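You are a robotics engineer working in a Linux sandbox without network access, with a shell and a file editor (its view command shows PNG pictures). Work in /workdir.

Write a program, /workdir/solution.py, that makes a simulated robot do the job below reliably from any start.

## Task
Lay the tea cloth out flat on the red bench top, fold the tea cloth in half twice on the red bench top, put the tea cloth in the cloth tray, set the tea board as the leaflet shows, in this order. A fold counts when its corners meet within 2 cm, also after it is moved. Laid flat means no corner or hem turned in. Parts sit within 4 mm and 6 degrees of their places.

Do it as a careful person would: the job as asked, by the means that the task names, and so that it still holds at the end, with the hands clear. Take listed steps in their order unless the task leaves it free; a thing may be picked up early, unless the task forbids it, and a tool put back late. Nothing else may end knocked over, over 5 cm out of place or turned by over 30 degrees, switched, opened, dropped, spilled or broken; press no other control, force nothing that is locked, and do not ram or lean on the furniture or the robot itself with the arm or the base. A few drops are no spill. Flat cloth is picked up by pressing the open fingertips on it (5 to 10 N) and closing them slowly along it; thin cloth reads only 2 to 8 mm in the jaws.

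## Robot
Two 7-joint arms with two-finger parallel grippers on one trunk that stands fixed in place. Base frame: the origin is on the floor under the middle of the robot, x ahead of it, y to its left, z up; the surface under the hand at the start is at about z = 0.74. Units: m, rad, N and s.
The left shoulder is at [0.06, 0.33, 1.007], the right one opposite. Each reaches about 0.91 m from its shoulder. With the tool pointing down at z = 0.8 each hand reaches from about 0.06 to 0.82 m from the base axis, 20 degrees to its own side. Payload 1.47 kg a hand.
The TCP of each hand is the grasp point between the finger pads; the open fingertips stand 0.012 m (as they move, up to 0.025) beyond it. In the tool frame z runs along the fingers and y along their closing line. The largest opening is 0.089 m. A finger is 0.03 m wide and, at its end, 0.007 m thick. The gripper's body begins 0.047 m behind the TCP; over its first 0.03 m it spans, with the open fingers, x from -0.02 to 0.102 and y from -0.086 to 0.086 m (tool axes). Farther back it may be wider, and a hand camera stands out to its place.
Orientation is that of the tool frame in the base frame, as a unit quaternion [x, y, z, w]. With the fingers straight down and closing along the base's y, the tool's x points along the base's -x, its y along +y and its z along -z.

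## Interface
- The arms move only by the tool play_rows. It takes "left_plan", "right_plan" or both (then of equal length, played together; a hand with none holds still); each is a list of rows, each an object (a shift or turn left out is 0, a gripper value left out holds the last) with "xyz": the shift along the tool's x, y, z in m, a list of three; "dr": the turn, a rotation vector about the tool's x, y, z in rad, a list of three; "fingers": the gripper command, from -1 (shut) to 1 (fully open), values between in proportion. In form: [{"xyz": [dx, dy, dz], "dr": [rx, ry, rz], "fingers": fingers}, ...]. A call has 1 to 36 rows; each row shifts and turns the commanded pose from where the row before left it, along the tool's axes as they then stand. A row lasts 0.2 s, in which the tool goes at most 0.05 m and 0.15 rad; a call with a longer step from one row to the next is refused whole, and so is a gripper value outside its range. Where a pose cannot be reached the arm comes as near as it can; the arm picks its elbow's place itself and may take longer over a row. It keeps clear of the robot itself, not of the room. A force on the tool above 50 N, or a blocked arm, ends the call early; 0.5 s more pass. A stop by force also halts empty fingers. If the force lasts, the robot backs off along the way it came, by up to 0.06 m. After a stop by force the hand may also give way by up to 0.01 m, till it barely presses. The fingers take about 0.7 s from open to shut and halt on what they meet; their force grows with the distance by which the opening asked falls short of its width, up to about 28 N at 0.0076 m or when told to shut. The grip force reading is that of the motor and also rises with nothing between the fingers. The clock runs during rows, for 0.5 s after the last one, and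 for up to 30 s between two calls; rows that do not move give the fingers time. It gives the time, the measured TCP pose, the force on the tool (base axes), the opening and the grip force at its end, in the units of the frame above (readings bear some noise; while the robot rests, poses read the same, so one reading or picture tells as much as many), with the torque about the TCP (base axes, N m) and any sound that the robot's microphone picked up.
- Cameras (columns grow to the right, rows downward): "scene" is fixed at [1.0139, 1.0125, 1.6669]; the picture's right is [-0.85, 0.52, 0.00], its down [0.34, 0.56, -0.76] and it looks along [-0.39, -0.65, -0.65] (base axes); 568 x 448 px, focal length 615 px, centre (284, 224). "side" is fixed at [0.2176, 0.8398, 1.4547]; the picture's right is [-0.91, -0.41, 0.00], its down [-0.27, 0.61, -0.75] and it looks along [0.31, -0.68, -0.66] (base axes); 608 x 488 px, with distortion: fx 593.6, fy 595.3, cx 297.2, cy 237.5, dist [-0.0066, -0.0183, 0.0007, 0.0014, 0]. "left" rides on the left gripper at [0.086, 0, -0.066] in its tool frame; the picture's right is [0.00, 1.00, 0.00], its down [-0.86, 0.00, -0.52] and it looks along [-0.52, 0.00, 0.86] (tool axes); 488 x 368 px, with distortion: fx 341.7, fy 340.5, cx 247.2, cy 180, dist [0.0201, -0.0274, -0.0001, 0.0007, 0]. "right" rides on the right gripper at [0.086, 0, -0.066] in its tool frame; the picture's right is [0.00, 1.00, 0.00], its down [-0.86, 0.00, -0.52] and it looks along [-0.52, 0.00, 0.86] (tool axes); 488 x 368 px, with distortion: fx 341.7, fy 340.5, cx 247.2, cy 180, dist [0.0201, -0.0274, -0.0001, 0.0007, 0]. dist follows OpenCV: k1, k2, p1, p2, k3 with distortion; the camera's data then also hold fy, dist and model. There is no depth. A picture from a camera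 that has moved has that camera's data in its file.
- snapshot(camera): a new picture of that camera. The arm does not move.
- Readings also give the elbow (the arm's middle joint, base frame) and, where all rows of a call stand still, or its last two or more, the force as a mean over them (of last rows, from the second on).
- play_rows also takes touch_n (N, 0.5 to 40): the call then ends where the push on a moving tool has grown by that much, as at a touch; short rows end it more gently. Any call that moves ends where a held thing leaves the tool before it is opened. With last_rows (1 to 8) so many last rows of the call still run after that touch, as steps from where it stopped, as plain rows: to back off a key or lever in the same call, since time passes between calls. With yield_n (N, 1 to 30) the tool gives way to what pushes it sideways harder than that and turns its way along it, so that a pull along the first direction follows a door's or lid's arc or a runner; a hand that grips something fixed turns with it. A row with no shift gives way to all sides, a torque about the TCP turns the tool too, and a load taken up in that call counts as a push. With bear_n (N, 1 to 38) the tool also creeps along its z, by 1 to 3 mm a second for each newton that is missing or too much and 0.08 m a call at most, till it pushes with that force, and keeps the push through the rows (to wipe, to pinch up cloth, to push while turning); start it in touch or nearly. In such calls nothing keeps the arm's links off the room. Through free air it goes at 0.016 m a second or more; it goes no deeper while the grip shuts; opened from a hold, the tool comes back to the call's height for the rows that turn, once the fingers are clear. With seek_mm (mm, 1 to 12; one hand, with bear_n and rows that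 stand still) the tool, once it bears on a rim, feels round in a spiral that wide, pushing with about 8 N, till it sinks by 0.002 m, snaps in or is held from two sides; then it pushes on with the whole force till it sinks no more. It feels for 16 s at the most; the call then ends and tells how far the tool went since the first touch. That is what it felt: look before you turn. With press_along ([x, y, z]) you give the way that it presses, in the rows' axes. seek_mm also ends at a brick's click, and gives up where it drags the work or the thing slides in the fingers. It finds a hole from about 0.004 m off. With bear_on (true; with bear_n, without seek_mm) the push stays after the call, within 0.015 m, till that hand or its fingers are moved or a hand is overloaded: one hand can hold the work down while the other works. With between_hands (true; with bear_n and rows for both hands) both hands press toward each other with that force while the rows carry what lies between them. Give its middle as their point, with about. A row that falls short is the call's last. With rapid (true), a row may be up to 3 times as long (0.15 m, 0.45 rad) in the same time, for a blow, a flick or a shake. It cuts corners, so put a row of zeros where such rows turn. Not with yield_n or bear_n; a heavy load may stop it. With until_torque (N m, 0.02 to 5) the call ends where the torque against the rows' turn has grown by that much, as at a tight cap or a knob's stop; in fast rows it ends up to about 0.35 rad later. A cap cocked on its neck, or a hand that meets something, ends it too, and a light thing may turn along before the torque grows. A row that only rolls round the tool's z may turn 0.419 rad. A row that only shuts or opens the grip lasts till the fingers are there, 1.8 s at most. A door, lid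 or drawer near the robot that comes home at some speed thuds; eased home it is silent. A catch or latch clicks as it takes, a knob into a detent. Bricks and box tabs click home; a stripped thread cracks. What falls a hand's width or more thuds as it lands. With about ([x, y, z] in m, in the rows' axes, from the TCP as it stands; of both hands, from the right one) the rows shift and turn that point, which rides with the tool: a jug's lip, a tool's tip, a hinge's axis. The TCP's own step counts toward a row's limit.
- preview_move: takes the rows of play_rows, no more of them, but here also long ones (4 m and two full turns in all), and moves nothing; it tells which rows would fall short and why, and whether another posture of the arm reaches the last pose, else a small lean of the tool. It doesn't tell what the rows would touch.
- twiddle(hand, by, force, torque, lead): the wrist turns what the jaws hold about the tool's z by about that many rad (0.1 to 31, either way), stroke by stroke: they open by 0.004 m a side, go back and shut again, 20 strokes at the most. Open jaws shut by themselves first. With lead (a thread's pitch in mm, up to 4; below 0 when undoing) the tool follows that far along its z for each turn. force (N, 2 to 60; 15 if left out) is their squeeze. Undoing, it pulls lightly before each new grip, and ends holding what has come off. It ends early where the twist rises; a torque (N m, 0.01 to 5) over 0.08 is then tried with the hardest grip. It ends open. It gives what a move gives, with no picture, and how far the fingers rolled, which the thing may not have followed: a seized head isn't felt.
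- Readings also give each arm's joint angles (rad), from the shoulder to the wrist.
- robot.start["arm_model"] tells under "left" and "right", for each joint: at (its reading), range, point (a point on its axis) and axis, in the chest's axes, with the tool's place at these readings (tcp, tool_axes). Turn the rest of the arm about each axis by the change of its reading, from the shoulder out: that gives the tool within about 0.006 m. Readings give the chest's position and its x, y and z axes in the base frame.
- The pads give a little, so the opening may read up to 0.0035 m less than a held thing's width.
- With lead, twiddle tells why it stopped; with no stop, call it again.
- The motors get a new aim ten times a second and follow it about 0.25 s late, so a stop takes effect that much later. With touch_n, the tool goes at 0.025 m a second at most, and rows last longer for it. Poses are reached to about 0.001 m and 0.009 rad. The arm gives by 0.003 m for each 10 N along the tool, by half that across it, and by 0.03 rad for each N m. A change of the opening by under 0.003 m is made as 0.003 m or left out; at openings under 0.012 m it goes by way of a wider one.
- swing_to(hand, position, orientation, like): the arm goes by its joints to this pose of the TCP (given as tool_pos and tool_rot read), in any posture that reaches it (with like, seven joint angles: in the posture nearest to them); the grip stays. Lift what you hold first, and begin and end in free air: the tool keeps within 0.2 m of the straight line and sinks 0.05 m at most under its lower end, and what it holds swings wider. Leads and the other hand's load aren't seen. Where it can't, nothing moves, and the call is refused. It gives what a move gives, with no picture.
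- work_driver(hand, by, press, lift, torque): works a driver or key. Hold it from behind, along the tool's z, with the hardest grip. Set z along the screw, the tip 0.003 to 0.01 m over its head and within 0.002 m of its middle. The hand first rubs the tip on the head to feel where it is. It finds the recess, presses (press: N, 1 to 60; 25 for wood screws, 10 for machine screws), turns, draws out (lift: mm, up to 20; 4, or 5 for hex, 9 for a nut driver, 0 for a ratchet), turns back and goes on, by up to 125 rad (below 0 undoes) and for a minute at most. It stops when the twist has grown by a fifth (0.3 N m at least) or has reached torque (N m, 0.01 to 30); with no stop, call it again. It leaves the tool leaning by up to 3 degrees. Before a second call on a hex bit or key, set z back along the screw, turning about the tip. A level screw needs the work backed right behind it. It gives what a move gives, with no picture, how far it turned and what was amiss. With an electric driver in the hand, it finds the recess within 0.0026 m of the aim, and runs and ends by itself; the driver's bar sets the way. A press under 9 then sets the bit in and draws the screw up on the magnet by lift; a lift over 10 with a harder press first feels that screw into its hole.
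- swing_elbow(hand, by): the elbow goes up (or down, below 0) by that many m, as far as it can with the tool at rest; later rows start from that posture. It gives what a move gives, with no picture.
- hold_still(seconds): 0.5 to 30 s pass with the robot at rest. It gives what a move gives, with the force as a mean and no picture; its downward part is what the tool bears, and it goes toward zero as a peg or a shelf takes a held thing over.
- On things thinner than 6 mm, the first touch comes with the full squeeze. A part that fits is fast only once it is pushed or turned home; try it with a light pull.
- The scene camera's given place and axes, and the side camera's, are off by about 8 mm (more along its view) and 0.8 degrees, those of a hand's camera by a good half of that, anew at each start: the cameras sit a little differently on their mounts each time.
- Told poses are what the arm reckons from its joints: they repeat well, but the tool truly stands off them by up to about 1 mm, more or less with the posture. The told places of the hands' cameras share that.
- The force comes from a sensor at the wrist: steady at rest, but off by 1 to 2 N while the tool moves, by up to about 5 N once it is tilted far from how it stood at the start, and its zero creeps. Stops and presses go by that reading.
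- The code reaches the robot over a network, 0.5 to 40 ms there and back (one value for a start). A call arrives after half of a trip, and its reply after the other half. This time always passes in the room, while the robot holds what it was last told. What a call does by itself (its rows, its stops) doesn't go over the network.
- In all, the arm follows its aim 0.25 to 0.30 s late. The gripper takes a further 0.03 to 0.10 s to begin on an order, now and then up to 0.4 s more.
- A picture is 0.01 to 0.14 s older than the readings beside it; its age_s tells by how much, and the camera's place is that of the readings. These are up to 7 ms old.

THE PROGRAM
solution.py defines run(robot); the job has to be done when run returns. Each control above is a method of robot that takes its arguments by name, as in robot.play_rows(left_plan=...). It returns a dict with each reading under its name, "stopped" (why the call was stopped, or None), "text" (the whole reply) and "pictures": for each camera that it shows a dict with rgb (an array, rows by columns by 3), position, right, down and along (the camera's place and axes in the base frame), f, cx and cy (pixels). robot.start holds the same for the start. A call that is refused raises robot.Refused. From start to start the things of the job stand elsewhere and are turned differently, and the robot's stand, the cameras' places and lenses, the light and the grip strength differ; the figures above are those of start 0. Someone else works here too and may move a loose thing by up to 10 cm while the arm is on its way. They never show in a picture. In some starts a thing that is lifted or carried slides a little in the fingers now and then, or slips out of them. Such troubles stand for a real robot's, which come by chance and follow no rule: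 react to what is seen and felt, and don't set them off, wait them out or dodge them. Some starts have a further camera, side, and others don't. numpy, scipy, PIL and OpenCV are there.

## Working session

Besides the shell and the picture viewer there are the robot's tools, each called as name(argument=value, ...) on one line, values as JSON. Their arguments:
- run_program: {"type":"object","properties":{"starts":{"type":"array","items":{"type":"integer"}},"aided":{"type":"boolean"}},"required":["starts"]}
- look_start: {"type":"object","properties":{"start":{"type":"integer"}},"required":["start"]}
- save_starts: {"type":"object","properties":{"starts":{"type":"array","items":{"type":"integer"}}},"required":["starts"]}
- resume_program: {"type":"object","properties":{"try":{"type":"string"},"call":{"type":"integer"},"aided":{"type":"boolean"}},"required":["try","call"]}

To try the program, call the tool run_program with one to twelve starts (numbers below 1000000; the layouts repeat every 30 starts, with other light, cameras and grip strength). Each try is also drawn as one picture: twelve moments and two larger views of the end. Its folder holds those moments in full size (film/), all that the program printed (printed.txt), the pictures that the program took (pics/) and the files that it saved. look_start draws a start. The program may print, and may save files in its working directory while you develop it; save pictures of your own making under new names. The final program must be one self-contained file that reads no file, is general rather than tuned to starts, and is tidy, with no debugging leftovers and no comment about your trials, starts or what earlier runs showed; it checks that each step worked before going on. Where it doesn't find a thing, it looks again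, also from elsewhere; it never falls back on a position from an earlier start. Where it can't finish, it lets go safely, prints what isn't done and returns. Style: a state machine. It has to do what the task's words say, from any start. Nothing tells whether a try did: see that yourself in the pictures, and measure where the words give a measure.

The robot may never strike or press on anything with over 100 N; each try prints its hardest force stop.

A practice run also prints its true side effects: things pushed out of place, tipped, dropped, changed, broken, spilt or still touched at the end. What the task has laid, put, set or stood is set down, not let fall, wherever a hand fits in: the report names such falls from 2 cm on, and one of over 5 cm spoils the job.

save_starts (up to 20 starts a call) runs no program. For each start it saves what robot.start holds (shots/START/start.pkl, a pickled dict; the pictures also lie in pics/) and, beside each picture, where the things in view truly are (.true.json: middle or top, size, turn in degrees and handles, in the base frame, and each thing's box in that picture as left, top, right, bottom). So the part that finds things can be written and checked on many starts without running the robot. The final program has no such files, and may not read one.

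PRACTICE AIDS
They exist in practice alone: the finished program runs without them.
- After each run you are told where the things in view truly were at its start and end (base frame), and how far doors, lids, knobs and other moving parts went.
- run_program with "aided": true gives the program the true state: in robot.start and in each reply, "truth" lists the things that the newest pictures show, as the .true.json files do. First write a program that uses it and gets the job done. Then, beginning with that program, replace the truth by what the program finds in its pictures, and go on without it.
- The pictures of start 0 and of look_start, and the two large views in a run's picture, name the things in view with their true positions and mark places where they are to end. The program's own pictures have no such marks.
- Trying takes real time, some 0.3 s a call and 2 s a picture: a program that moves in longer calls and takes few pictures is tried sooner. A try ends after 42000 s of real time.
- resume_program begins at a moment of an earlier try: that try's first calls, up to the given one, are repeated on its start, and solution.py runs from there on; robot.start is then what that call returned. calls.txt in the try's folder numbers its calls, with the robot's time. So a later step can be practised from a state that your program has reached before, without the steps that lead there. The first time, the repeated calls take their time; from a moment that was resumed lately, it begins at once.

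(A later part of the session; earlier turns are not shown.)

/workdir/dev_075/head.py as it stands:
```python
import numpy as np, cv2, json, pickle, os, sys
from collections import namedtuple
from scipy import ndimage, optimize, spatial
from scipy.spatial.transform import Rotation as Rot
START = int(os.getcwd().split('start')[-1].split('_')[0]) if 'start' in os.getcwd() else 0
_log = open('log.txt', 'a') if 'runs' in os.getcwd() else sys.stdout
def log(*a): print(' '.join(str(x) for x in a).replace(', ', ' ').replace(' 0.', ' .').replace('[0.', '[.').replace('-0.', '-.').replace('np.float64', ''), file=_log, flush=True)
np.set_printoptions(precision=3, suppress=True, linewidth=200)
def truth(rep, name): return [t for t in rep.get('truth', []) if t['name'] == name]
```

```bash
cd /workdir; ls -d runs/123_*; cat runs/123_*367*/log.txt | cut -c1-220 | head -120
```

```text
runs/123_start346
runs/123_start347
runs/123_start348
runs/123_start349
runs/123_start350
runs/123_start351
runs/123_start352
runs/123_start353
runs/123_start361
runs/123_start365
runs/123_start367
runs/123_start371
clock 23:48:45
> wake call 0 t .0 wall 0
survey 8 0
zone [ .52 -.01] near .32 far .775 parts 8
> clear call 52 t 66.0 wall 62
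relay strainer left [.669 .096] [.46 .4 ]
   carry 28 top .000 w .0579 lean 0 gap .010 [.666 .098 .809 2.773] [.46  .4   .798 3.315]
   hover [.2 .7]
> clear call 68 t 95.6 wall 86
relay pot left [.658 .241] [.5 .5]
   carry 24 top .045 w .0579 lean 0 gap .010 [.512 .397 .851 3.288] [.5   .5   .796 3.51 ]
   hover [-.7 -.1]
> clear call 85 t 128.4 wall 111
relay caddy left [.512 .166] [.38 .46]
   carry 25 top .034 w .0435 lean 0 gap .010 [.358 .3   .844 3.041] [.38  .46  .799 3.527]
   hover [.2 .3]
> clear call 101 t 155.6 wall 132
relay cup left [ .626 -.002] [.42 .54]
   carry 42 top .045 w .0429 lean 0 gap .010 [.484 .369 .836 3.097] [.42  .54  .781 3.47 ]
   hover [-.4  .4]
> clear call 118 t 188.6 wall 161
relay cup left [ .452 -.06 ] [.38 .92]
   carry 69 top .045 w .0435 lean 0 gap .010 [.448 .348 .836 3.187] [.38  .92  .781 4.215]
   hover [-.3 -.4]
> clear call 135 t 226.8 wall 196
> shift_heap call 136 t 230.0 wall 198
  o1 sides [172 127 112 176] area .219 cuts [-5 33 12 20] dent 32 true (0.22 array([128  84  96 151]) array([170 140]))
shift .16
   pressed | l [.621 .381 .753] w0.0296 stopped in row 10 (l
   drawn | l [.56  .231 .746] w0.0301 
> survey call 148 t 261.0 wall 290
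straighten left [-1.484 -.206  .782] [.419 .581 1.08 ]
straighten right [ .932 -.271 -.878] [ .489 -.364  1.081]
survey 8 0
> clear call 182 t 303.9 wall 334
> shift_heap call 182 t 303.9 wall 334
  o2 sides [180 107 167 202] area .266 cuts [22 20 13 20] dent 41 true (0.26 array([139  77 143 162]) array([204 151]))
shift .16
   pressed | l [.57  .226 .748] w0.0296 stopped in row 12 (l
   drawn | l [.46  .114 .746] w0.0301 
straighten left [-.012 -.157 -.546] [.422 .581 1.078]
> survey call 195 t 333.6 wall 385
straighten right [.801 .028 .527] [.301 .14  1.139]
survey 8 0
> clear call 228 t 375.7 wall 424
> shift_heap call 228 t 375.7 wall 424
  o3 sides [179 109 172 202] area .275 cuts [24 20 12 20] dent 40 true (0.28 array([137  78 153 167]) array([210 154]))
shift .16
   pressed | l [.499 .144 .742] w0.0301 stopped in row 13 (l
   drawn | l [.645 .203 .742] w0.0304 
> survey call 240 t 404.4 wall 461
survey 8 0
> clear call 271 t 441.1 wall 493
> judge call 271 t 441.1 wall 493
  o4 sides [155 236 140 242] area .343 cuts [39 42 16 -3] dent 48 true (0.34 array([213  88 115 168]) array([163 229]))
> slide_heap call 275 t 447.5 wall 498
slide [-.066 -.204] .03891594413027171
   pressed | l [.605 .165 .752] w0.0301 stopped in row 10 (l
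   drawn | l [.592 .131 .743] w0.0301 
straighten left [-1.171 -.143  .518] [.423 .582 1.08 ]
> judge call 284 t 466.1 wall 523
  o5 sides [149 229 191 248] area .389 cuts [25  5 24 33] dent 41 true (0.37 array([218 114 139 158]) array([208 230]))
> slide_heap call 288 t 474.2 wall 529
slide [-.061 -.19 ] .0
> judge call 288 t 474.2 wall 529
  o6 sides [184 234 151 242] area .371 cuts [48 43 19  0] dent 63 true (0.37 array([218 114 139 158]) array([208 230]))
> slide_heap call 292 t 482.1 wall 534
slide [-.061 -.184] .0
> judge call 292 t 482.1 wall 534
  o7 sides [186 234 151 241] area .371 cuts [49 41 19 -4] dent 64 true (0.37 array([218 114 139 158]) array([208 230]))
hems []
hems []
> draw_hem call 296 t 490.2 wall 540
pairs 0 [['3/77' '0/23'] ['0/22' '1/17']]
draw cost 1.00
   pressed | l [.487 .253 .746] w0.0136 | r [.652 .23  .749] w0.0136 stopped in row 12 (r
   drawn | l [.631 .126 .74 ] w0.0136 | r [ .633 -.141  .742] w0.0141 
straighten right [ .735  .574 -.538] [ .632 -.142  .891]
> judge call 308 t 521.4 wall 588
  o8 sides [268 176 255 135] area .370 cuts [61 15  0  3] dent 77 true (0.4 array([229 121  84 185]) array([144 254]))
hems []
hems []
> draw_hem call 312 t 530.9 wall 593
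pairs 1 [['3/57' '0/10'] ['0/10' '1/15'] ['0/10' '2/42'] ['2/42' '3/15']]
draw cost .87
   pressed | l [.597 .08  .748] w0.0136 | r [.695 .042 .751] w0.0144 stopped in row 11 (r
   drawn | l [.632 .126 .742] w0.0136 | r [ .632 -.142  .74 ] w0.0136 
straighten left [-2.3    .473  1.986] [.421 .579 1.081]
> judge call 323 t 561.2 wall 638
  o9 sides [244 189 160 209] area .349 cuts [33 27  7 -1] dent 78 true (0.39 array([202 157 171 169]) array([194 291]))
hems []
hems []
> draw_hem call 327 t 569.9 wall 644
pairs 2 [['3/16' '0/14'] ['3/16' '0/101'] ['0/14' '1/17'] ['0/101' '1/17']]
draw cost .19
   pressed | l [.632 .116 .745] w0.0131 | r [ .683 -.019  .747] w0.0136 stopped in row 12 (r
   drawn | l [.631 .128 .74 ] w0.0136 | r [ .632 -.144  .743] w0.0131 
straighten right [ .51  -.188 -.531] [ .489 -.365  1.079]
> judge call 339 t 596.7 wall 689
  o10 sides [117 145 253 216] area .298 cuts [20 15 20  7] dent 70 true (0.35 array([139 194 167 157]) array([214 249]))
hems []
hems []
> shake_out call 343 t 606.1 wall 695
   ridge | l [ .601 -.046  .76 ] w0.0019 
> judge call 354 t 638.0 wall 768
  o11 sides [103 223 129 226] area .304 cuts [  8 -11  16  21] dent 18 true (0.32 array([ 79 125 124 254]) array([229 131]))
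hems [((1.3) -.1 1)]
hems []
> lay_anew call 358 t 646.1 wall 774
hems [((1.3) -.1 1)]
   held | l [.467 .102 .762] w0.004 | r [ .483 -.014  .761] w0.0024 
stretch .10721488917553489 .1430073763618741
> judge call 374 t 684.1 wall 898
  o12 sides [234 235 293 184] area .488 cuts [26 28  1 41] dent 94 true (0.56 array([245 121 153 194]) array([258 227]))
hems []
hems []
> draw_hem call 378 t 692.2 wall 903
pairs 0 [['2/14' '3/16'] ['0/15' '1/16'] ['3/84' '0/15'] ['3/16' '0/15']]
draw cost .05
   pressed | l [.395 .075 .745] w0.0136 | r [ .415 -.12   .744] w0.0141 stopped in row 12 (r
```

```bash
cd /workdir; cat dev/x_dbg.py | cut -c1-200; cat dev/head.py
```

```text
NAME = {'tasting cup': 'cup', 'brewing pot': 'pot', 'tea strainer': 'strainer', 'pot lid': 'lid', 'leaf caddy': 'caddy'}
def dbg(f, *args): return f(*args)
def save_o(im):
    save_o.n += 1; cv2.imwrite('o%02d.png' % save_o.n, im)
save_o.n = 0
def cl(a):
    t = truth(a.shot, 'tea cloth')
    if t: log('   cloth', np.array(t[0]['own_corners']).tolist(), 'open', t[0]['lies_open'], 'top', t[0]['top_z'])
    return np.array(t[0]['own_corners']) if t else None
def st(a, tag, hs=HANDS):
    l = a.last
    log('  ', tag, *[f"| {h[0]} {a.tip(h)} w{l[h+'_width']}" for h in hs], (l['stopped'] or '')[:20])
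def scene(a):
    a.shot = a.robot.snapshot(camera='scene'); return cl(a)
def true_part(a, kind, at):
    T = [t for t in a.shot.get('truth', []) if NAME.get(t['name']) == kind.name]
    return min(T, key=lambda t: norm(np.array(t['centre'][:2]) - at)) if T else None
def part_error(a, part, tag, fresh=False):
    if fresh: save_o(a.view('left' if a.pose('left')[2] < 1 else 'right').rgb[..., ::-1])
    t = true_part(a, part.kind, part.at)
    if not fresh and (not t or norm(part.at - t['centre'][:2]) < 0.002): return
    log(' ', part.kind.name, part.at, tag, t and (np.round(1000 * (part.at - t['centre'][:2]), 1), t['tilt'], t['foot_top_z']), 't', a.last['time'])
def held_error(a, part, at):
    v = a.view('left'); t = true_part(a, part.kind, at); save_o(v.rgb[..., ::-1])
    pickle.dump((v.__dict__, part.kind.name, at, a.pose('left'), a.shot.get('truth')), open('held%02d.pkl' % save_o.n, 'wb'))
    log('   held', t and (np.round(1000 * (t['centre'][:2] - at), 1), t['tilt'], t['foot_top_z']), 'q', np.round(a.last['left_joint angles'], 1))
def show_sight(self, v, s, G):
    a = self.arms; t = truth(a.shot, 'tea cloth'); C = np.array(t[0]['own_corners']) if t else None
    pickle.dump((v.__dict__, G.low, t), open('sight%02d.pkl' % (save_o.n + 1), 'wb'))
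    im = v.plan(G, BENCH_Z + 0.002)[0][::-1, ::-1, ::-1].copy()
    def px(p): return tuple(np.round(np.array(G.shape) - 1 - (p[:2] - G.low) / G.cell).astype(int)[::-1].tolist())
    for k in s.corners:
        for e, l in k.hems: cv2.line(im, px(k.at), px(k.at + e * l), (0, 255, 0) if k.skew < 0.22 else (255, 128, 0), 1)
    if C is not None:
        for k, q in enumerate(C): cv2.circle(im, px(q), 4, (0, 255, 255), 1); cv2.putText(im, str(k), px(q + 0.005), 0, 0.5, (0, 255, 255), 1)
        t = truth(a.shot, 'tea cloth')[0]
        cv2.putText(im, 'open %.2f top %.3f A %.2f' % (t['lies_open'], t['top_z'], s.area / .295 ** 2), (5, 390), 0, 0.6, (0, 255, 255), 1)
    mm = lambda x: np.round(1000 * np.asarray(x)).astype(int)
    save_o(im); log('  o%d' % save_o.n, 'sides', mm(s.sides), 'area %.3f' % (s.area / .295 ** 2), 'cuts', mm(s.cuts), 'dent', mm(s.dent()), 'true', C is not None and (t['lies_open'], mm(norm(C - np.ro
    if C is not None and norm(C - C[0]).max() < 0.08: spread(a, '     ')
def pick_pairs(self, sight, pairs, skip):
    t = truth(self.arms.shot, 'tea cloth') if hasattr(self.arms, 'shot') else None
    if not t: return pairs
    C = np.array(t[0]['own_corners'])[:, :2]
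    log('pairs', skip, [['%d/%d' % (np.argmin(norm(C - c)), 1000 * norm(C - c).min()) for c in p] for p in pairs])
    return pairs
def stow_depth(d): return d
def fold_path(path, length): return path
def variant():
    f = '/workdir/dev/variant.txt'; n = int(open(f).read())
    if 'runs' in os.getcwd(): open(f, 'w').write(str(n + 1))
    log('variant', n); return n
def spread(a, tag=''):
    t = truth(a.shot, 'tea cloth')
    if not t: return log(tag, 'not seen')
    C = np.array(t[0]['own_corners']); D = C[:, None] - C[None]
    log(tag, 'max2d %.0f max3d %.0f' % (1000 * norm(D[..., :2]).max(), 1000 * norm(D).max()), np.round(1000 * (C - [*C.mean(0)[:2], .74])).astype(int).tolist(), 'top', t[0]['top_z'])
def side_shot(a, h, tag=''):
    v = a.view(h); spread(a, tag); save_o(cv2.resize(v.rgb[:300, 60:428, ::-1], (400, 326)))
def top_shot(a, h, p, tag='', d=0.3):
    a.move({h: view_pose(above(p, 0), d, PI, hand=h)}, width=OPEN); v = a.view(h); spread(a, tag)
    G = Grid(np.asarray(p) - 0.13, np.asarray(p) + 0.13, 0.0008); im = v.plan(G, BENCH_Z + 0.005)[0][::-1, ::-1, ::-1].copy()
    for t in truth(a.shot, 'tea cloth'):
        for k, q in enumerate(np.array(t['own_corners'])):
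            q = v.ground(v.project(q), BENCH_Z + 0.005); px = tuple(np.round(np.array(G.shape) - 1 - (q[:2] - G.low) / G.cell).astype(int)[::-1].tolist())
            cv2.circle(im, px, 2, (0, 255, 255), -1); cv2.putText(im, str(k), (px[0] + 3, px[1] - 3), 0, 0.4, (0, 255, 255), 1)
    save_o(im); return v
def scene_spread(a, tag):
    a.shot = a.robot.snapshot(camera='scene'); spread(a, tag)
def trouble_log(job, e):
    a = job.arms; log('TROUBLE', e, a.pose('left')[:3], a.pose('right')[:3], 'call', a.robot.n)
    if not isinstance(e, Trouble):
        import traceback; log(traceback.format_exc()[-700:])
def save_board(P, v):
    pickle.dump((v.__dict__, tuple(P.bench.board), P.arms.shot.get('truth')), open('board%02d.pkl' % len(P.bench.seated), 'wb'))
class Counted:
    """Counts the calls, so that the log names resume points."""
    def __init__(self, robot): self.robot, self.start, self.Refused, self.n = robot, robot.start, robot.Refused, 0
    def __getattr__(self, name):
        def call(**k):
            self.n += 1
            r = getattr(self.robot, name)(**k)
            if 'right_elbow' in r and r['right_elbow'][1] < -0.47: log('ELBOW', self.n, np.array(r['right_elbow']), np.array(r['right_joint angles'][:3]), np.array(r['right_tool_pos']))
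            return r
        return call
def flat_state(x):
    if isinstance(x, Part): return ('Part', x.kind.name, x.at, x.base)
    if isinstance(x, Box): return ('Box',) + tuple(x)
    if isinstance(x, list): return [flat_state(y) for y in x]
    if isinstance(x, dict): return {SEATS.index(k): flat_state(y) for k, y in x.items()}
    return x
def full_state(x):
    if isinstance(x, list): return [full_state(y) for y in x]
    if isinstance(x, dict): return {SEATS[k]: full_state(y) for k, y in x.items()}
    if isinstance(x, tuple) and not isinstance(x[0], str): return x
    if isinstance(x, tuple) and x[0] == 'Part': return Part([k for k in KINDS if k.name == x[1]][0], *x[2:])
    if isinstance(x, tuple) and x[0] == 'Box': return Box(*x[1:])
    return x
def enter(job, state):
    import time
    a = job.arms; log('>', state, 'call', a.robot.n, 't', a.last['time'], 'wall', int(time.time() - enter.t0))
    keep = {k: v for k, v in job.__dict__.items() if isinstance(v, (str, int, float, np.ndarray, dict))}
    pickle.dump((state, a.robot.n, a.mounts, a.rest, {k: flat_state(v) for k, v in job.bench.__dict__.items() if k != 'arms'}, keep), open('state%.1f.pkl' % a.last['time'], 'wb'))
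    if job.done >= globals().get('STOP_DONE', 9) or state in STOP_AT or a.last['time'] - enter.__dict__.setdefault('s0', a.last['time']) > CAP: raise SystemExit
import time, glob
enter.t0 = time.time(); log('clock', time.strftime('%H:%M:%S'))
def restore(job, state):
    t = job.arms.last['time']
    if t < 1: return state
    F = sorted(glob.glob('/workdir/runs/*_start%d/state*.pkl' % START), key=lambda f: (round(abs(float(f.split('state')[-1][:-4]) - t), 1), f))
    state, job.arms.robot.n, job.arms.mounts, job.arms.rest, B, keep = pickle.load(open(F[0], 'rb')); log('restored', F[0], t)
    job.bench.__dict__.update({k: full_state(v) for k, v in B.items()}); job.__dict__.update(keep); job.tries = Counter(take_up=1); job.lately = Counter(); job.bench.seated = job.bench.seated or {}; j
    global STOP_AT; STOP_AT = RESUMED_STOP; globals().get('on_resume', id)(job)
    return RESUME.get(state, state)
def run(robot):
    try: Job(Counted(robot)).work()
    except SystemExit: pass
    except Exception:
        import traceback; log(traceback.format_exc()[-900:])
def stow_profile(to_go, h, l): return h, l
def stow_moves(self, poses, to_go): self.arms.move({'left': poses[1:]}, step=0.02)
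def right_shot(a, p, tag, yaw=1.0, d=0.3):
    a.move({'right': view_pose(above(p, 0.01), d, yaw, -0.45, 'right')}, width=OPEN); v = a.view('right'); spread(a, tag)
    c = v.project(above(p, 0.01)).astype(int).clip([130, 100], [358, 268]); save_o(cv2.resize(v.rgb[c[1] - 100:c[1] + 100, c[0] - 130:c[0] + 130, ::-1], (520, 400), interpolation=cv2.INTER_CUBIC))
def tow_sides(b): return range(4)

def stroke_force(f): return f
import numpy as np, cv2, json, pickle, os, sys
from collections import Counter, namedtuple
from contextlib import contextmanager, suppress
from itertools import chain, permutations, product
from scipy import ndimage, optimize, spatial
from scipy.spatial.transform import Rotation as Rot
START = int(os.getcwd().split('start')[-1].split('_')[0]) if 'start' in os.getcwd() else 0
_log = open('log.txt', 'a') if 'runs' in os.getcwd() else sys.stdout
def log(*a): print(' '.join(str(x) for x in a).replace(', ', ' ').replace(' 0.', ' .').replace('[0.', '[.').replace('-0.', '-.').replace('np.float64', ''), file=_log, flush=True)
np.set_printoptions(precision=3, suppress=True, linewidth=200)
def truth(rep, name): return [t for t in rep.get('truth', []) if t['name'] == name]
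```

```bash
cd /workdir; sed -n 120,400p runs/123_start367/log.txt | grep -v -e '^hems' -e straighten -e 'drawn' -e '^pairs' -e 'draw cost' -e '> judge' | cut -c1-170 | head -110; cat runs/123_start367/printed.txt | head; ls runs/123_start367 | grep -v -e pkl -e '^o'
```

```text
   pressed | l [.395 .075 .745] w0.0136 | r [ .415 -.12   .744] w0.0141 stopped in row 12 (r
  o13 sides [308 267 161 257] area .513 cuts [22 44  4 17] dent 96 true (0.58 array([246 109 163 254]) array([265 243]))
> lay_anew call 392 t 723.6 wall 952
   held | l [.402 .066 .763] w0.0035 | r [ .381 -.061  .762] w0.0029 
stretch .1233239242261936 .1594239669796087
  o14 sides [238 259 302 218] area .619 cuts [15 24 24 50] dent 62 true (0.66 array([251 178 177 231]) array([313 268]))
> tow call 412 t 771.3 wall 1075
  o15 sides [240 260 302 216] area .620 cuts [14 23 22 50] dent 62 true (0.66 array([251 178 177 231]) array([313 268]))
> tow call 416 t 779.7 wall 1080
  o16 sides [241 259 302 216] area .619 cuts [14 24 21 51] dent 62 true (0.66 array([251 178 177 231]) array([313 268]))
> tow call 420 t 789.4 wall 1086
tow [-.238  .971] .05407778671567199 ['left'] blunt [.673 1.482 1.239 1.5  ] short [1.5   1.226 1.5   1.226]
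   pressed | l [.416 .09  .743] w0.0301 stopped in row 12 (l
  o17 sides [212 286 291 257] area .651 cuts [ 8 27  7 63] dent 58 true (0.68 array([244 164 196 254]) array([331 257]))
> tow call 433 t 820.6 wall 1119
  o18 sides [215 287 290 250] area .652 cuts [10 26  8 59] dent 55 true (0.68 array([244 164 196 254]) array([331 257]))
> tow call 437 t 829.3 wall 1125
  o19 sides [215 287 290 253] area .652 cuts [11 27  5 62] dent 57 true (0.68 array([244 164 196 254]) array([331 257]))
> tow call 441 t 837.3 wall 1130
  o20 sides [215 286 290 256] area .652 cuts [11 27  6 64] dent 58 true (0.68 array([244 164 196 254]) array([331 257]))
> draw_hem call 445 t 846.9 wall 1136
   pressed | l [.552 .087 .745] w0.0136 | r [.383 .144 .745] w0.0144 stopped in row 12 (r
  o21 sides [231 209 290 264] area .587 cuts [37 24 10  5] dent 73 true (0.63 array([245 265 227 126]) array([288 307]))
> lay_anew call 461 t 888.9 wall 1201
   held | l [.405 .061 .761] w0.004 | r [ .4   -.061  .762] w0.0035 
stretch .1179138496368622 .15110438183441852
  o22 sides [269 223 276 245] area .734 cuts [ 1  4 21 10] dent 17 true (0.72 array([233 245 185 233]) array([324 309]))
> tow call 481 t 936.5 wall 1317
tow [.999 .033] .09896537599499851 ['right'] blunt [.    .    1.274 .317] short [1.5   1.134 1.5   1.134]
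   pressed | r [ .614 -.019  .741] w0.0301 stopped in row 12 (r
  o23 sides [197 293 246 282] area .723 cuts [ 5 19 15  4] dent 16 true (0.71 array([230 244 171 236]) array([326 296]))
> tow call 494 t 964.8 wall 1350
tow [-.999 -.034] .10708497560062344 ['right'] blunt [.    1.059 .778 .   ] short [.444 1.5   .444 1.5  ]
   pressed | r [ .474 -.022  .742] w0.0301 stopped in row 13 (r
  o24 sides [235 292 231 273] area .757 cuts [ 6 19 13  3] dent 14 true (0.75 array([230 219 219 236]) array([322 317]))
> tow call 506 t 992.8 wall 1381
tow [ 1.    -.003] .09395755718182859 ['right'] blunt [.031 1.109 .558 .   ] short [.633 1.5   .633 1.5  ]
   pressed | r [ .616 -.021  .742] w0.0301 stopped in row 13 (r
  o25 sides [277 205 293 245] area .735 cuts [ 1  6 18 15] dent 16 true (0.72 array([233 237 178 234]) array([321 301]))
> draw_hem call 519 t 1020.1 wall 1416
   pressed | l [.688 .088 .746] w0.0136 | r [ .706 -.071  .745] w0.0144 stopped in row 13 (r
  o26 sides [227 272 250 263] area .732 cuts [ 2 28 13  7] dent 19 true (0.73 array([231 252 186 217]) array([323 302]))
> lay_anew call 533 t 1052.3 wall 1461
   held | l [ .679 -.035  .757] w0.0035 | r [ .645 -.141  .76 ] w0.0035 
stretch .10711867300217602 .12727034031056222
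  o27 sides [274 227 254 214] area .627 cuts [10  5 23 12] dent 76 true (0.66 array([230 261 212 206]) array([335 305]))
> shake_out call 553 t 1100.3 wall 1576
   held | r [ .623 -.096  .76 ] w0.0035 
  o28 sides [152 272 146 274] area .418 cuts [13 18 21 19] dent 30 true (0.4 array([211  96 122 154]) array([106 269]))
> draw_hem call 569 t 1142.1 wall 1679
   pressed | l [.589 .012 .782] w0.0136 | r [ .56  -.157  .745] w0.0141 stopped in row 12 (r
TROUBLE something hard lies under the cloth [.59  .018 .806] [ .559 -.164  .769] call 574
  o29 sides [159 266 131 291] area .454 cuts [16 21 10 21] dent 26 true (0.44 array([213  91 122 165]) array([106 275]))
> draw_hem call 584 t 1175.1 wall 1730
   pressed | l [.589 .011 .746] w0.0136 | r [ .583 -.164  .745] w0.0141 stopped in row 12 (r
  o30 sides [255 200 290 195] area .532 cuts [47 22 25 46] dent 38 true (0.51 array([238 126 120 180]) array([148 289]))
> draw_hem call 598 t 1209.2 wall 1786
   pressed | l [.631 .051 .745] w0.0136 | r [ .618 -.158  .744] w0.0136 stopped in row 12 (r
  o31 sides [207 203 204 306] area .536 cuts [29 36 20 21] dent 31 true (0.53 array([265 127 116 166]) array([187 265]))
> lay_anew call 612 t 1240.3 wall 1837
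   held | l [.635 .065 .759] w0.004 | r [ .64  -.055  .759] w0.0029 
stretch .11543410992023989 .14818258944710325
TROUBLE a move was stopped: stopped in row 22 (left hand): the force on the tool passed its limit at 146 N (the readings are from after the stop); the commanded pose is n
  o32 sides [297 280 189 245] area .676 cuts [ 9 25 10 14] dent 73 true (0.72 array([203 212 289 252]) array([350 319]))
> tow call 634 t 1290.8 wall 1974
  o33 sides [298 279 185 248] area .676 cuts [ 8 22 11 14] dent 73 true (0.72 array([203 212 289 252]) array([350 319]))
> lay_anew call 638 t 1299.0 wall 1980
   held | l [.448 .105 .761] w0.0029 | r [ .407 -.041  .762] w0.0032 
stretch .14610234704771555 .18248563553176037
  o34 sides [285 228 282 267] area .810 cuts [10  9 17 10] dent 15 true (0.79 array([246 261 261 235]) array([379 327]))
> smooth call 658 t 1348.4 wall 2074
   pulled .033 | l [.608 .102 .741] w0.0 | r [ .386 -.142  .741] w0.0 
   pulled .050 | l [.377 .111 .742] w0.0 | r [ .602 -.1    .741] w0.0 
  o35 sides [276 271 258 285] area .809 cuts [ 4 22  7  3] dent 87 true (0.84 array([248 280 274 239]) array([369 365]))
> tow call 683 t 1404.7 wall 2159
  o36 sides [284 276 270 257] area .808 cuts [ 5  3 20  7] dent 87 true (0.84 array([248 280 274 239]) array([369 365]))
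> lay_anew call 687 t 1413.5 wall 2165
   held | l [.397 .122 .763] w0.0032 | r [.544 .117 .759] w0.0029 
stretch .14341223236345227 .16677401706729444
  o37 sides [242 278 252 279] area .800 cuts [4 4 4 3] dent 16 true (0.78 array([231 267 267 235]) array([370 334]))
> smooth call 707 t 1461.6 wall 2275
   pulled .057 | l [.64  .093 .742] w0.0 | r [ .387 -.141  .743] w0.0 
   pulled .045 | l [.397 .12  .741] w0.0 | r [ .64  -.122  .741] w0.0 
  o38 sides [294 247 275 262] area .836 cuts [ 5  5 13  7] dent 18 true (0.83 array([225 273 293 239]) array([377 347]))
> smooth call 731 t 1518.2 wall 2344
   pulled .042 | l [.623 .101 .742] w0.0 | r [ .365 -.132  .743] w0.0 
   pulled .029 | l [.362 .116 .742] w0.0 | r [ .589 -.121  .741] w0.0 
  o39 sides [294 244 271 260] area .828 cuts [ 4  5 19  8] dent 17 true (0.81 array([223 271 293 239]) array([367 354]))
> lay_anew call 755 t 1573.8 wall 2414
   held | l [.398 .109 .763] w0.0029 | r [.562 .114 .759] w0.0035 
stretch .16207133867102055 .19419424454592346
  o40 sides [291 296 283 264] area .926 cuts [11  4  5  3] dent 7 true (0.91 array([284 266 260 289]) array([386 390]))
> smooth call 775 t 1622.4 wall 2514
   pulled .032 | l [.65  .102 .741] w0.0 | r [ .421 -.152  .741] w0.0 
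   pulled .027 | l [.408 .085 .742] w0.0 | r [ .653 -.139  .741] w0.0 
  o41 sides [295 286 284 289] area .965 cuts [9 5 5 8] dent 6 true (0.95 array([281 277 290 292]) array([401 405]))
> smooth call 799 t 1676.9 wall 2573
   pulled .013 | l [.657 .099 .742] w0.0 | r [ .423 -.151  .741] w0.0 
   pulled .011 | l [.42  .092 .742] w0.0 | r [ .665 -.144  .741] w0.0 
  o42 sides [294 287 286 289] area .971 cuts [8 6 4 7] dent 5 true (0.96 array([284 278 290 291]) array([405 403]))
> smooth call 823 t 1729.6 wall 2638
   pulled .008 | l [.659 .098 .742] w0.0 | r [ .425 -.152  .741] w0.0 
   pulled .013 | l [.418 .088 .742] w0.0 | r [ .667 -.146  .741] w0.0 
  o43 sides [295 286 285 289] area .968 cuts [8 6 4 6] dent 5 true (0.95 array([282 279 290 292]) array([403 405]))
> tow call 848 t 1785.3 wall 2703
tow [1.    .024] .061370763363582465 ['right'] blunt [.197 .    .    .023] short [.372 .263 .372 .263]
   pressed | r [ .658 -.026  .742] w0.0301 stopped in row 13 (r
  o44 sides [301 272 280 287] area .939 cuts [7 9 4 8] dent 6 true (0.93 array([267 277 291 293]) array([398 399]))
> lay_anew call 861 t 1812.9 wall 2732
   held | l [.733 .057 .756] w0.0029 | r [ .729 -.104  .759] w0.0024 
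draw_hem: something hard lies under the cloth
lay_anew: a move was stopped: stopped in row 22 (left hand): the force on the tool passed its limit at 146 N (the readings are from after the stop); the commanded pose is now the measured one
calls.txt
film
film.png
log.txt
pics
printed.txt
solution.py
```

```bash
cd /workdir; python3 - <<'E'
import cv2,numpy as np,glob
r='runs/123_start367/'
ims=[cv2.imread(r+'o%02d.png'%i) for i in (1,2,3,4,5,7,14,22,28,29,31,32)]
ims=[cv2.resize(i,(400,400)) for i in ims]
cv2.imwrite('view/a.png',np.vstack([np.hstack(ims[k:k+4]) for k in (0,4,8)]))
E
ls runs/123_start367/film; sed -n 612,632p runs/123_start367/calls.txt | cut -c1-260
```

```text
00_0s.png
01_55s.png
02_112s.png
03_164s.png
04_273s.png
05_444s.png
06_689s.png
07_897s.png
08_1114s.png
09_1306s.png
10_1614s.png
11_1911s.png
612 1240.3 s play_rows
613 1244.6 s play_rows
614 1245.7 s hold_still
615 1248.0 s play_rows
616 1249.0 s hold_still
617 1251.3 s play_rows
618 1254.0 s play_rows
619 1255.2 s play_rows
620 1260.1 s play_rows
621 1261.2 s hold_still
622 1263.0 s play_rows
623 1268.4 s play_rows
624 1269.5 s play_rows
625 1270.7 s play_rows
626 1272.7 s play_rows
627 1276.2 s play_rows
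628 1278.1 s play_rows
629 1279.9 s swing_to
630 1281.1 s play_rows
631 1285.2 s play_rows
632 1286.2 s hold_still
```

View /workdir/view/a.png

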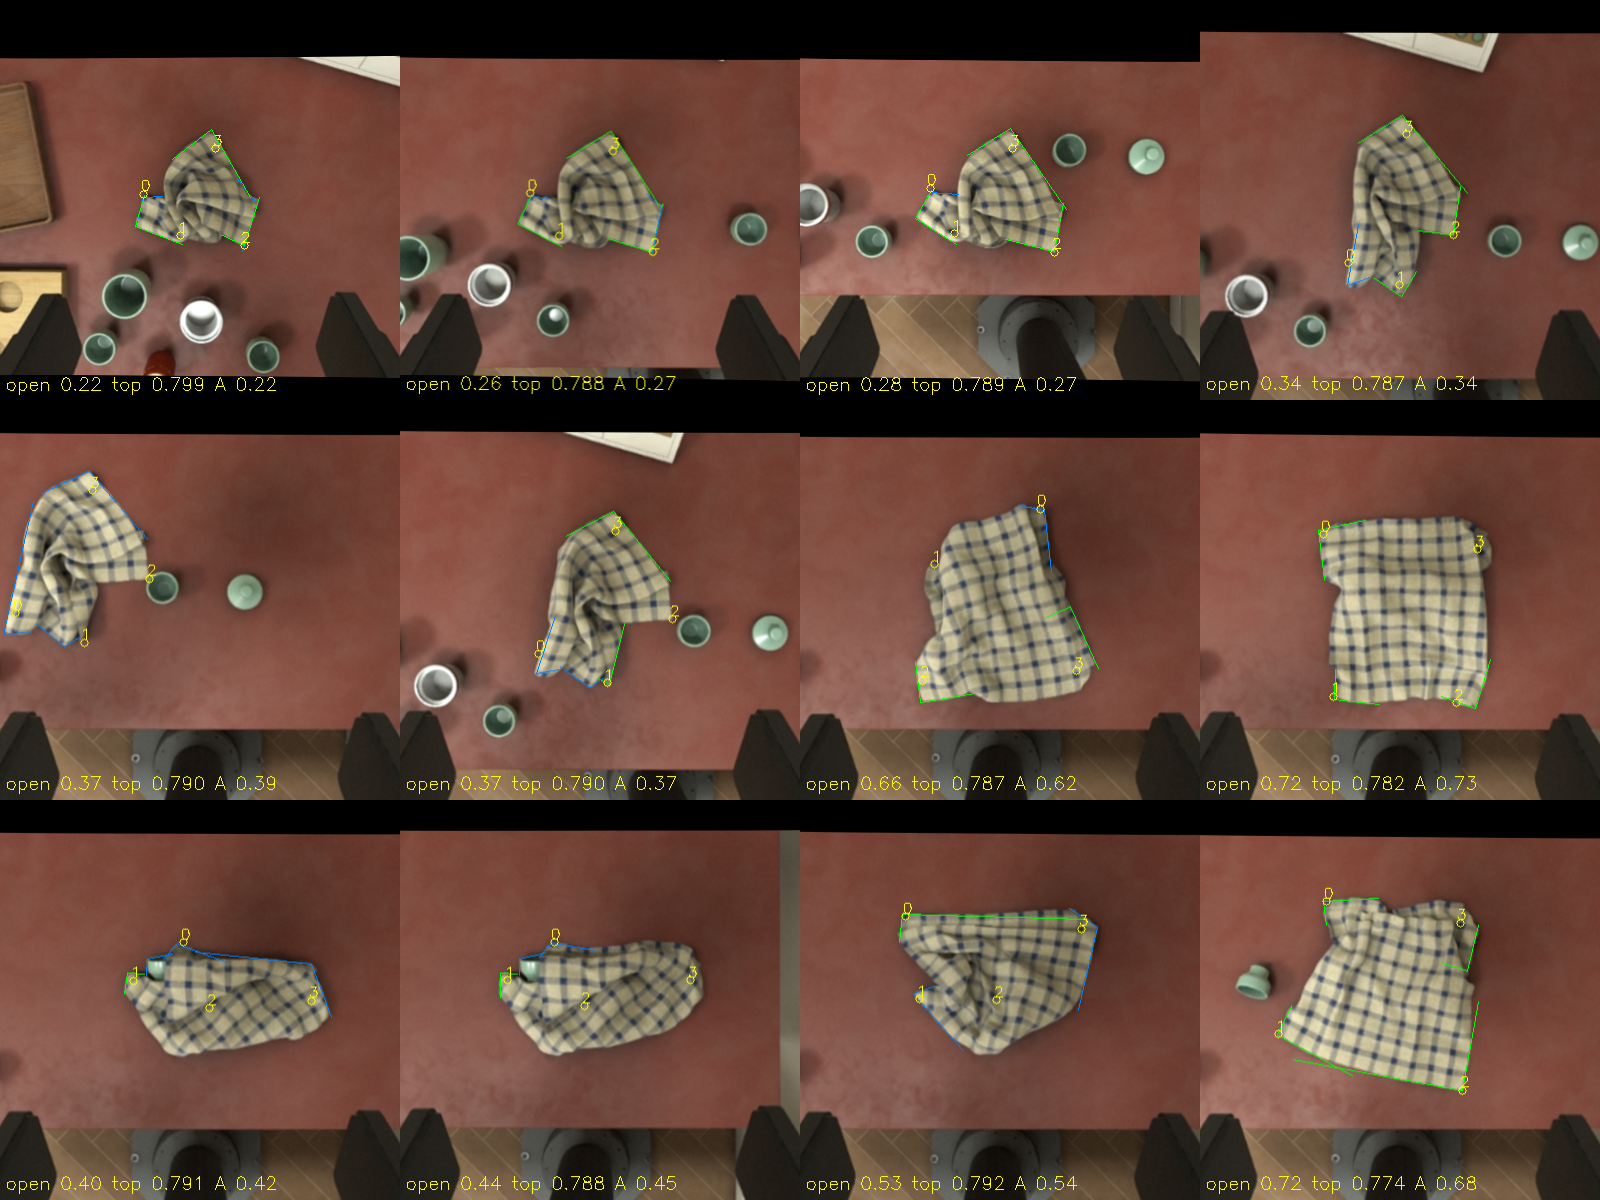

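```bash
cd /workdir; cat dev/m_parts.py
```

```text
# The place of a part on the board: its recess, the level of its foot, and that of the rim it passes.
Seat = namedtuple("Seat", "kind recess base rim")
SEATS = (Seat(POT, 0, 0.012, BOARD_TOP), Seat(STRAINER, 0, 0.0375, 0.074), Seat(LID, 0, 0.07, 0.0825),
         Seat(CADDY, 1, 0.012, BOARD_TOP), *(Seat(CUP, recess, 0.012, BOARD_TOP) for recess in (2, 3, 4, 5)))
LEANS = (0, 0.15, -0.15, 0.3, -0.3, 0.45, -0.45, 0.6)


def grip_pose(kind, at, base, yaw, lean):
    """The pose that holds an upright part. The hand leans about its closing line, away from the camera's side."""
    height = base + kind.grip + tip_length(kind.width) * np.cos(lean) + 0.013 * abs(np.sin(lean)) * (kind.height - kind.grip < 0.015)
    pose = np.r_[above(at, height), yaw, -lean * heading(yaw)]
    pose[:2] -= np.clip(height - base - kind.height + 0.004, 0, None) * np.tan(lean) * -heading(yaw)
    return pose


def in_reach(hand, pose):
    return 0.18 < wrist_distance(hand, pose) < 0.636 and abs(twist(hand, pose, pose[3])) < 2.45


class Parts:
    """Moves the parts of the tea set."""

    def __init__(self, arms, bench):
        self.arms, self.bench = arms, bench

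    def best_pose(self, hand, poses, width, skip):
        """The cost and the pose of the best of those poses that are in reach and have room."""
        other = {OTHER[hand]: self.arms.rest[OTHER[hand]]}
        poses = [pose for pose in poses if in_reach(hand, pose) and arm_gap({hand: pose, **other}) > 0.03]
        if not poses:
            return np.inf, None
        gaps = self.bench.gaps(poses, width, skip)
        strain = np.array([abs(twist(hand, pose, pose[3])) for pose in poses])
        costs = np.where(gaps > 0.001, 100 * np.maximum(0.018 - gaps, 0) + 0.05 * strain + np.maximum(strain - 2, 0), np.inf)
        return costs.min(), poses[np.argmin(costs)]

    def holding(self, hand, part, at, base, lean, play):
        """The best pose to hold a part at a place, with the jaws wider than it by some play."""
        poses = [grip_pose(part.kind, at, base, easy_yaw(hand, at) + turn, lean) for turn in np.linspace(-2.4, 2.4, 25)]
        return self.best_pose(hand, poses, part.kind.width + play, [part])

    def plan(self, hand, part, at, base, play):
        """The cost, lean and both end poses of a carry."""
        best = (np.inf, 0, None, None)
        for lean in LEANS:
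            if 2 * abs(lean) < best[0]:
                (first, start), (second, end) = (self.holding(hand, part, *place, lean, room)
                                                 for place, room in (((part.at, part.base), 0.02), ((at, base), play)))
                best = min(best, (first + second + 2 * abs(lean), lean, start, end), key=lambda option: option[0])
        return best

    def route(self, hand, end, shape, margin, floor, skip=(), lean=None):
        """The lowest short way to a pose that clears all things. With a lean, it keeps a part upright."""
        start = self.arms.pose(hand)
        ends = np.array([start, end])
        ends[:, 3] = [twist(hand, pose, pose[3]) for pose in ends]
        middle, length = ends[:, :2].mean(0), norm(ends[1, :2] - ends[0, :2])
        side = across(unit(ends[1, :2] - ends[0, :2]))
        share = np.linspace(0, 1, 4 + int(length / 0.015))[:, None]
        best = (np.inf, None)
        for bow in sorted(np.arange(-0.3, 0.31, 0.03), key=abs):
            for skew in (1, 0.5, 2):
                poses = ends[0] + share * (ends[1] - ends[0])
                poses[:, :2] += bow * side * np.sin(PI * share ** skew)
                cost = norm(np.diff(poses[:, :2], axis=0)).sum()
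                if cost >= best[0] or abs(bow) > length:
                    continue
                poses[:, 3] += [easy_yaw(hand, pose) for pose in poses]
                if lean is not None:
                    poses[:, 4:] = [-lean * heading(yaw) for yaw in poses[:, 3]]
                    poses[:, 2] = floor
                centres = placed(poses, shape)
                distances, heights = self.bench.surroundings(centres, skip)
                room = shape[:, 3:] + margin * (heights < 0.125)
                over = (shape[:, 3:] + max(margin, 0.01)) * np.sqrt(np.maximum(1 - (distances.clip(0) / room) ** 2, 0))
                lifts = np.where(distances < room, BENCH_Z + heights + over - centres[..., 2:], 0)
                lifts = ndimage.maximum_filter1d(lifts.max((1, 2)).clip(0), 3)
                poses[:, 2] += lifts
                cost += 15 * lifts.max() + 15 * lifts.mean() + 5 * np.maximum(0.33 - reach(hand, poses), 0).mean()
                cost += 2 * np.mean(self.bench.inset(poses) < 0.03) * (lean is not None)
                if cost < best[0] and all(in_reach(hand, pose) for pose in poses[1:-1:2]):
                    best = (cost, poses)
        if best[1] is None:
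            raise Trouble("the %s hand has no free way" % hand)
        return best[1]

    def retire(self, hand):
        arms = self.arms
        if norm(arms.pose(hand)[:3] - arms.rest[hand][:3]) > 0.03:
            arms.move({hand: [*self.route(hand, arms.rest[hand], hand_shape(OPEN), 0.02, 0)[2:-1:2], arms.rest[hand]]})
        arms.park([hand])

    def travel(self, hand, pose, width):
        """Takes an empty hand to a pose, with the other one out of the way."""
        self.retire(OTHER[hand])
        self.arms.move({hand: [*self.route(hand, pose, hand_shape(OPEN), 0.02, 0)[2:-1:2], pose]}, width=width)

    def inspect(self, hand, at, base, yaw):
        """Looks at a place from near by. Returns the parts that show."""
        options = [(abs(turn) + 10 * (distance - 0.2), view_pose(above(at, base + 0.04), distance, yaw + turn, 0.35, hand))
                   for distance in (0.2, 0.26, 0.34) for turn in np.arange(-2.4, 2.5, 0.6)]
        for _, pose in sorted(options, key=lambda option: option[0]):
            if in_reach(hand, pose) and self.bench.gaps([pose], OPEN)[0] > 0.03:
                self.travel(hand, pose, OPEN)
                return find_parts(self.arms.view(hand), base)
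        raise Trouble("the %s hand cannot look at a part" % hand)

    def locate(self, hand, part, yaw):
        """Finds the place of a part anew from near by, if need be from several sides."""
        for turn in (0, 1.2, -1.2, 0):
            seen = [other.at for other in self.inspect(hand, part.at, part.base, yaw + turn)
                    if other.kind is part.kind and norm(other.at - part.at) < 0.03]
            if seen:
                moved, part.at = norm(seen[0] - part.at), seen[0]
                if moved < 0.015:
                    return
        raise Trouble("the %s is not where it was" % part.kind.name)

    def take(self, hand, part, at, base, play):
        """Takes a part for a carry. Returns the lean and the pose at the carry's end."""
        arms, kind = self.arms, part.kind
        if arms.askew(hand):
            self.retire(hand)
        start = self.plan(hand, part, at, base, play)[2]
        self.locate(hand, part, easy_yaw(hand, part.at) if start is None else start[3])
        _, lean, start, end = self.plan(hand, part, at, base, play)
        if start is None:
            raise Trouble("the %s cannot be taken" % kind.name)
        dbg(part_error, arms, part, "seen lean %.2f twists %.1f %.1f" % (lean, twist(hand, start, start[3]), twist(hand, end, end[3])))
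        over = start + [0, 0, kind.height - kind.grip + 0.015, 0, 0, 0]
        self.travel(hand, over + [0, 0, 0.04, 0, 0, 0], kind.width + 0.02)
        if arms.move({hand: [over, start]}, step=0.005, touch_n=6):
            arms.shift([hand], [0, 0, 0.07], rapid=False)
            raise Trouble("the hand met something over the " + kind.name)
        arms.grip([hand], 0)
        if abs(arms.width(hand) - kind.width + 0.001) > 0.005:
            dbg(log, "width", arms.width(hand))
            self.let_go(hand, kind.width + 0.02)
            raise Trouble("the grip on the %s is not right" % kind.name)
        return lean, end

    def let_go(self, hand, width):
        self.arms.grip([hand], width)
        self.arms.shift([hand], [0, 0, 0.05], step=0.025, rapid=False)

    def carry(self, hand, part, lean, end, rim, skip=()):
        """Carries a part low over the bench till it hangs over the rim of its place."""
        arms, kind = self.arms, part.kind
        start = arms.pose(hand)
        shape = hand_shape(kind.width)
        bottom = above(part.at, part.base + 0.004) - start[:3] + np.c_[(kind.radius - 0.004) * FAN[::4], np.zeros(8)]
        shape = np.vstack([shape, np.c_[bottom @ rotation(start), np.full(8, 0.004)]])
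        floor = start[2] - part.base + 0.01
        margin = np.clip(self.bench.gaps([start, end], kind.width, [part, *skip]).min() - 0.004, 0.002, 0.01)
        poses = self.route(hand, end, shape, margin, floor, [part, *skip], lean)
        hover = np.r_[end[:2], floor + rim - 0.002, end[3:]]
        poses[-1, 2] = max(poses[-1, 2], hover[2])
        dbg(log, "   carry", len(poses), "top %.3f" % (poses[:, 2].max() - floor), "w", arms.width(hand), "lean", lean, "gap %.3f" % margin, poses[np.argmax(poses[:, 2])][:4], end[:4])
        arms.move({hand: [*poses, hover]}, step=0.02)

    def lower(self, hand, pose):
        """Lowers a part till it bears on something. Returns how far above the pose that is."""
        arms = self.arms
        for _ in range(2):
            arms.move({hand: np.r_[pose[:2], arms.pose(hand)[2] - 0.001, pose[3:]]}, step=0.005, touch_n=4)
        dbg(log, "   hover", (arms.pose(hand) - pose)[:2] * 1000)
        arms.move({hand: pose - [0, 0, 0.025, 0, 0, 0]}, step=0.003, touch_n=4)
        return arms.pose(hand)[2] - pose[2]

    @contextmanager
    def holding_on(self, hand, kind):
        """Lets go of a part after a carry; if that went wrong, it is first lowered where it hangs."""
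        try:
            yield
        except Trouble:
            dbg(log, "   CARRY FAILED", self.arms.width(hand), self.arms.pose(hand), self.arms.last["time"])
            if self.arms.width(hand) > kind.width - 0.008:
                self.arms.shift([hand], [0, 0, BENCH_Z + 0.02 - self.arms.pose(hand)[2]], step=0.004, touch_n=4)
            raise
        finally:
            self.let_go(hand, kind.width + 0.009)

    def relay(self, hand, part, at):
        """Stands a part at another place of the bench."""
        lean, end = self.take(hand, part, at, 0.0, 0.02)
        with self.holding_on(hand, part.kind):
            self.carry(hand, part, lean, end, 0.0)
            self.lower(hand, end)
        part.at, part.base = at, 0.0

    def seat(self, part, seat):
        """Sets a part into its place on the board, or else stands it back where it was."""
        arms, bench = self.arms, self.bench
        at = bench.place_of(seat)
        lean, end = self.take("left", part, at, seat.base, 0.008)
        start = arms.pose("left")
        with self.holding_on("left", part.kind):
            self.carry("left", part, lean, end, seat.rim)
            short = self.lower("left", end)
            dbg(log, "   SEAT", part.kind.name, "dz %.4f" % short, (arms.pose("left")[:2] - end[:2]) * 1000)
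            if short > 0.002:
                arms.play({"left": [{}] * 3}, bear_n=8, seek_mm=4, press_along=(rotation(end).T @ [0, 0, -1]).tolist())
                short = arms.pose("left")[2] - end[2]
                dbg(log, "   SEEK dz %.4f" % short, (arms.pose("left")[:2] - end[:2]) * 1000)
            if short > 0.002:
                arms.shift(["left"], [0, 0, seat.rim + 0.008 - seat.base], step=0.01)
                self.carry("left", Part(part.kind, at, seat.rim + 0.008), lean, start, 0.0, [part])
                self.lower("left", start)
        if not -0.007 < short <= 0.002:
            raise Trouble("the %s does not go into its place" % part.kind.name)
        part.at, part.base = at, seat.base
        bench.loose.remove(part)
        bench.seated[seat] = part

    def review_board(self):
        """Looks where the board is, whether the parts on it are in their places, and whether others stand on it."""
        bench = self.bench
        self.travel("left", bench.board_pose(0.36), OPEN)
        view = self.arms.view("left")
        bench.take_board(fit_board([view], bench.board, self.arms.mounts["left"], False)[0])
        dbg(save_board, self, view)
        for recess in {seat.recess for seat in bench.seated}:
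            seat = max((seat for seat in bench.seated if seat.recess == recess), key=lambda seat: seat.base)
            at = bench.place_of(seat)
            looks = chain([find_parts(view, seat.base)], (self.inspect("left", at, seat.base, easy_yaw("left", at) + turn) for turn in (0, 1.5, -1.5)))
            if not any(part.kind is seat.kind and norm(part.at - at) < 0.005 for parts in looks for part in parts):
                print("the %s is not in its place" % seat.kind.name)
                dbg(log, "NOT IN PLACE", seat.kind.name, seat.recess)
                del bench.seated[seat]
        return view

    def strays(self, view, seat):
        """The parts for a seat that stand on the board without having been set there."""
        bench = self.bench
        parts = [part for part in find_parts(view, seat.base) if norm(part.at - bench.place_of(seat)) < 0.008]
        parts += [part for part in find_parts(view, BOARD_TOP) if bench.board.distance(part.at) < 0
                  and all(norm(part.at - other.at) > 0.025 for other in parts + list(bench.seated.values()))]
        return [part for part in parts if part.kind is seat.kind]

    def move_aside(self, part, cost):
        """Stands a part at the free place with the least cost, by the hand that does it best, if one can."""
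        bench = self.bench
        places = MAP.points()[::4, ::4].reshape(-1, 2)
        places = places[bench.inset(places) > 0.05]
        distances, heights = bench.surroundings(places, [part])
        room = (distances - np.where(heights > 0.066, 0.05, 0)).min(-1)
        costs = np.where(room > 0.05, cost(places) + 5 * np.maximum(0.07 - room, 0), np.inf)
        best = (np.inf, None, None)
        for hand in HANDS:
            if any(np.isfinite(self.holding(hand, part, part.at, part.base, lean, 0.02)[0]) for lean in LEANS):
                own = np.where(abs(reach(hand, places) - 0.485) < 0.215, costs, np.inf)
                for index in np.argsort(own)[:120:8]:
                    if own[index] < best[0]:
                        effort = self.plan(hand, part, places[index], 0.0, 0.02)[0] + 20 * max(0.3 - reach(hand, part.at), 0)
                        best = min(best, (own[index] + effort, hand, places[index]), key=lambda option: option[0])
                        if np.isfinite(effort):
                            break
        if best[1] is None:
            return False
        dbg(log, "relay", part.kind.name, best[1], part.at, best[2])
        self.relay(best[1], part, best[2])
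        return True

    def bring_near(self, part, seat):
        """Stands a part elsewhere on the bench if it is on the board, where it may be tilted, or if the left
        hand cannot take it to its place. Returns whether it did."""
        if (not part.base and 0.28 < reach("left", part.at) < 0.7
                and np.isfinite(self.plan("left", part, self.bench.place_of(seat), seat.base, 0.008)[0])):
            return False
        if not self.move_aside(part, lambda places: norm(places - part.at) + 10 * np.maximum(abs(reach("left", places) - 0.48) - 0.14, 0)
                               + 10 * np.maximum(self.arms.rest["right"][1] + 0.33 - places[:, 1], 0) + (norm(places - part.at) < 0.05)):
            raise Trouble("the %s is out of reach" % part.kind.name)
        return True
```

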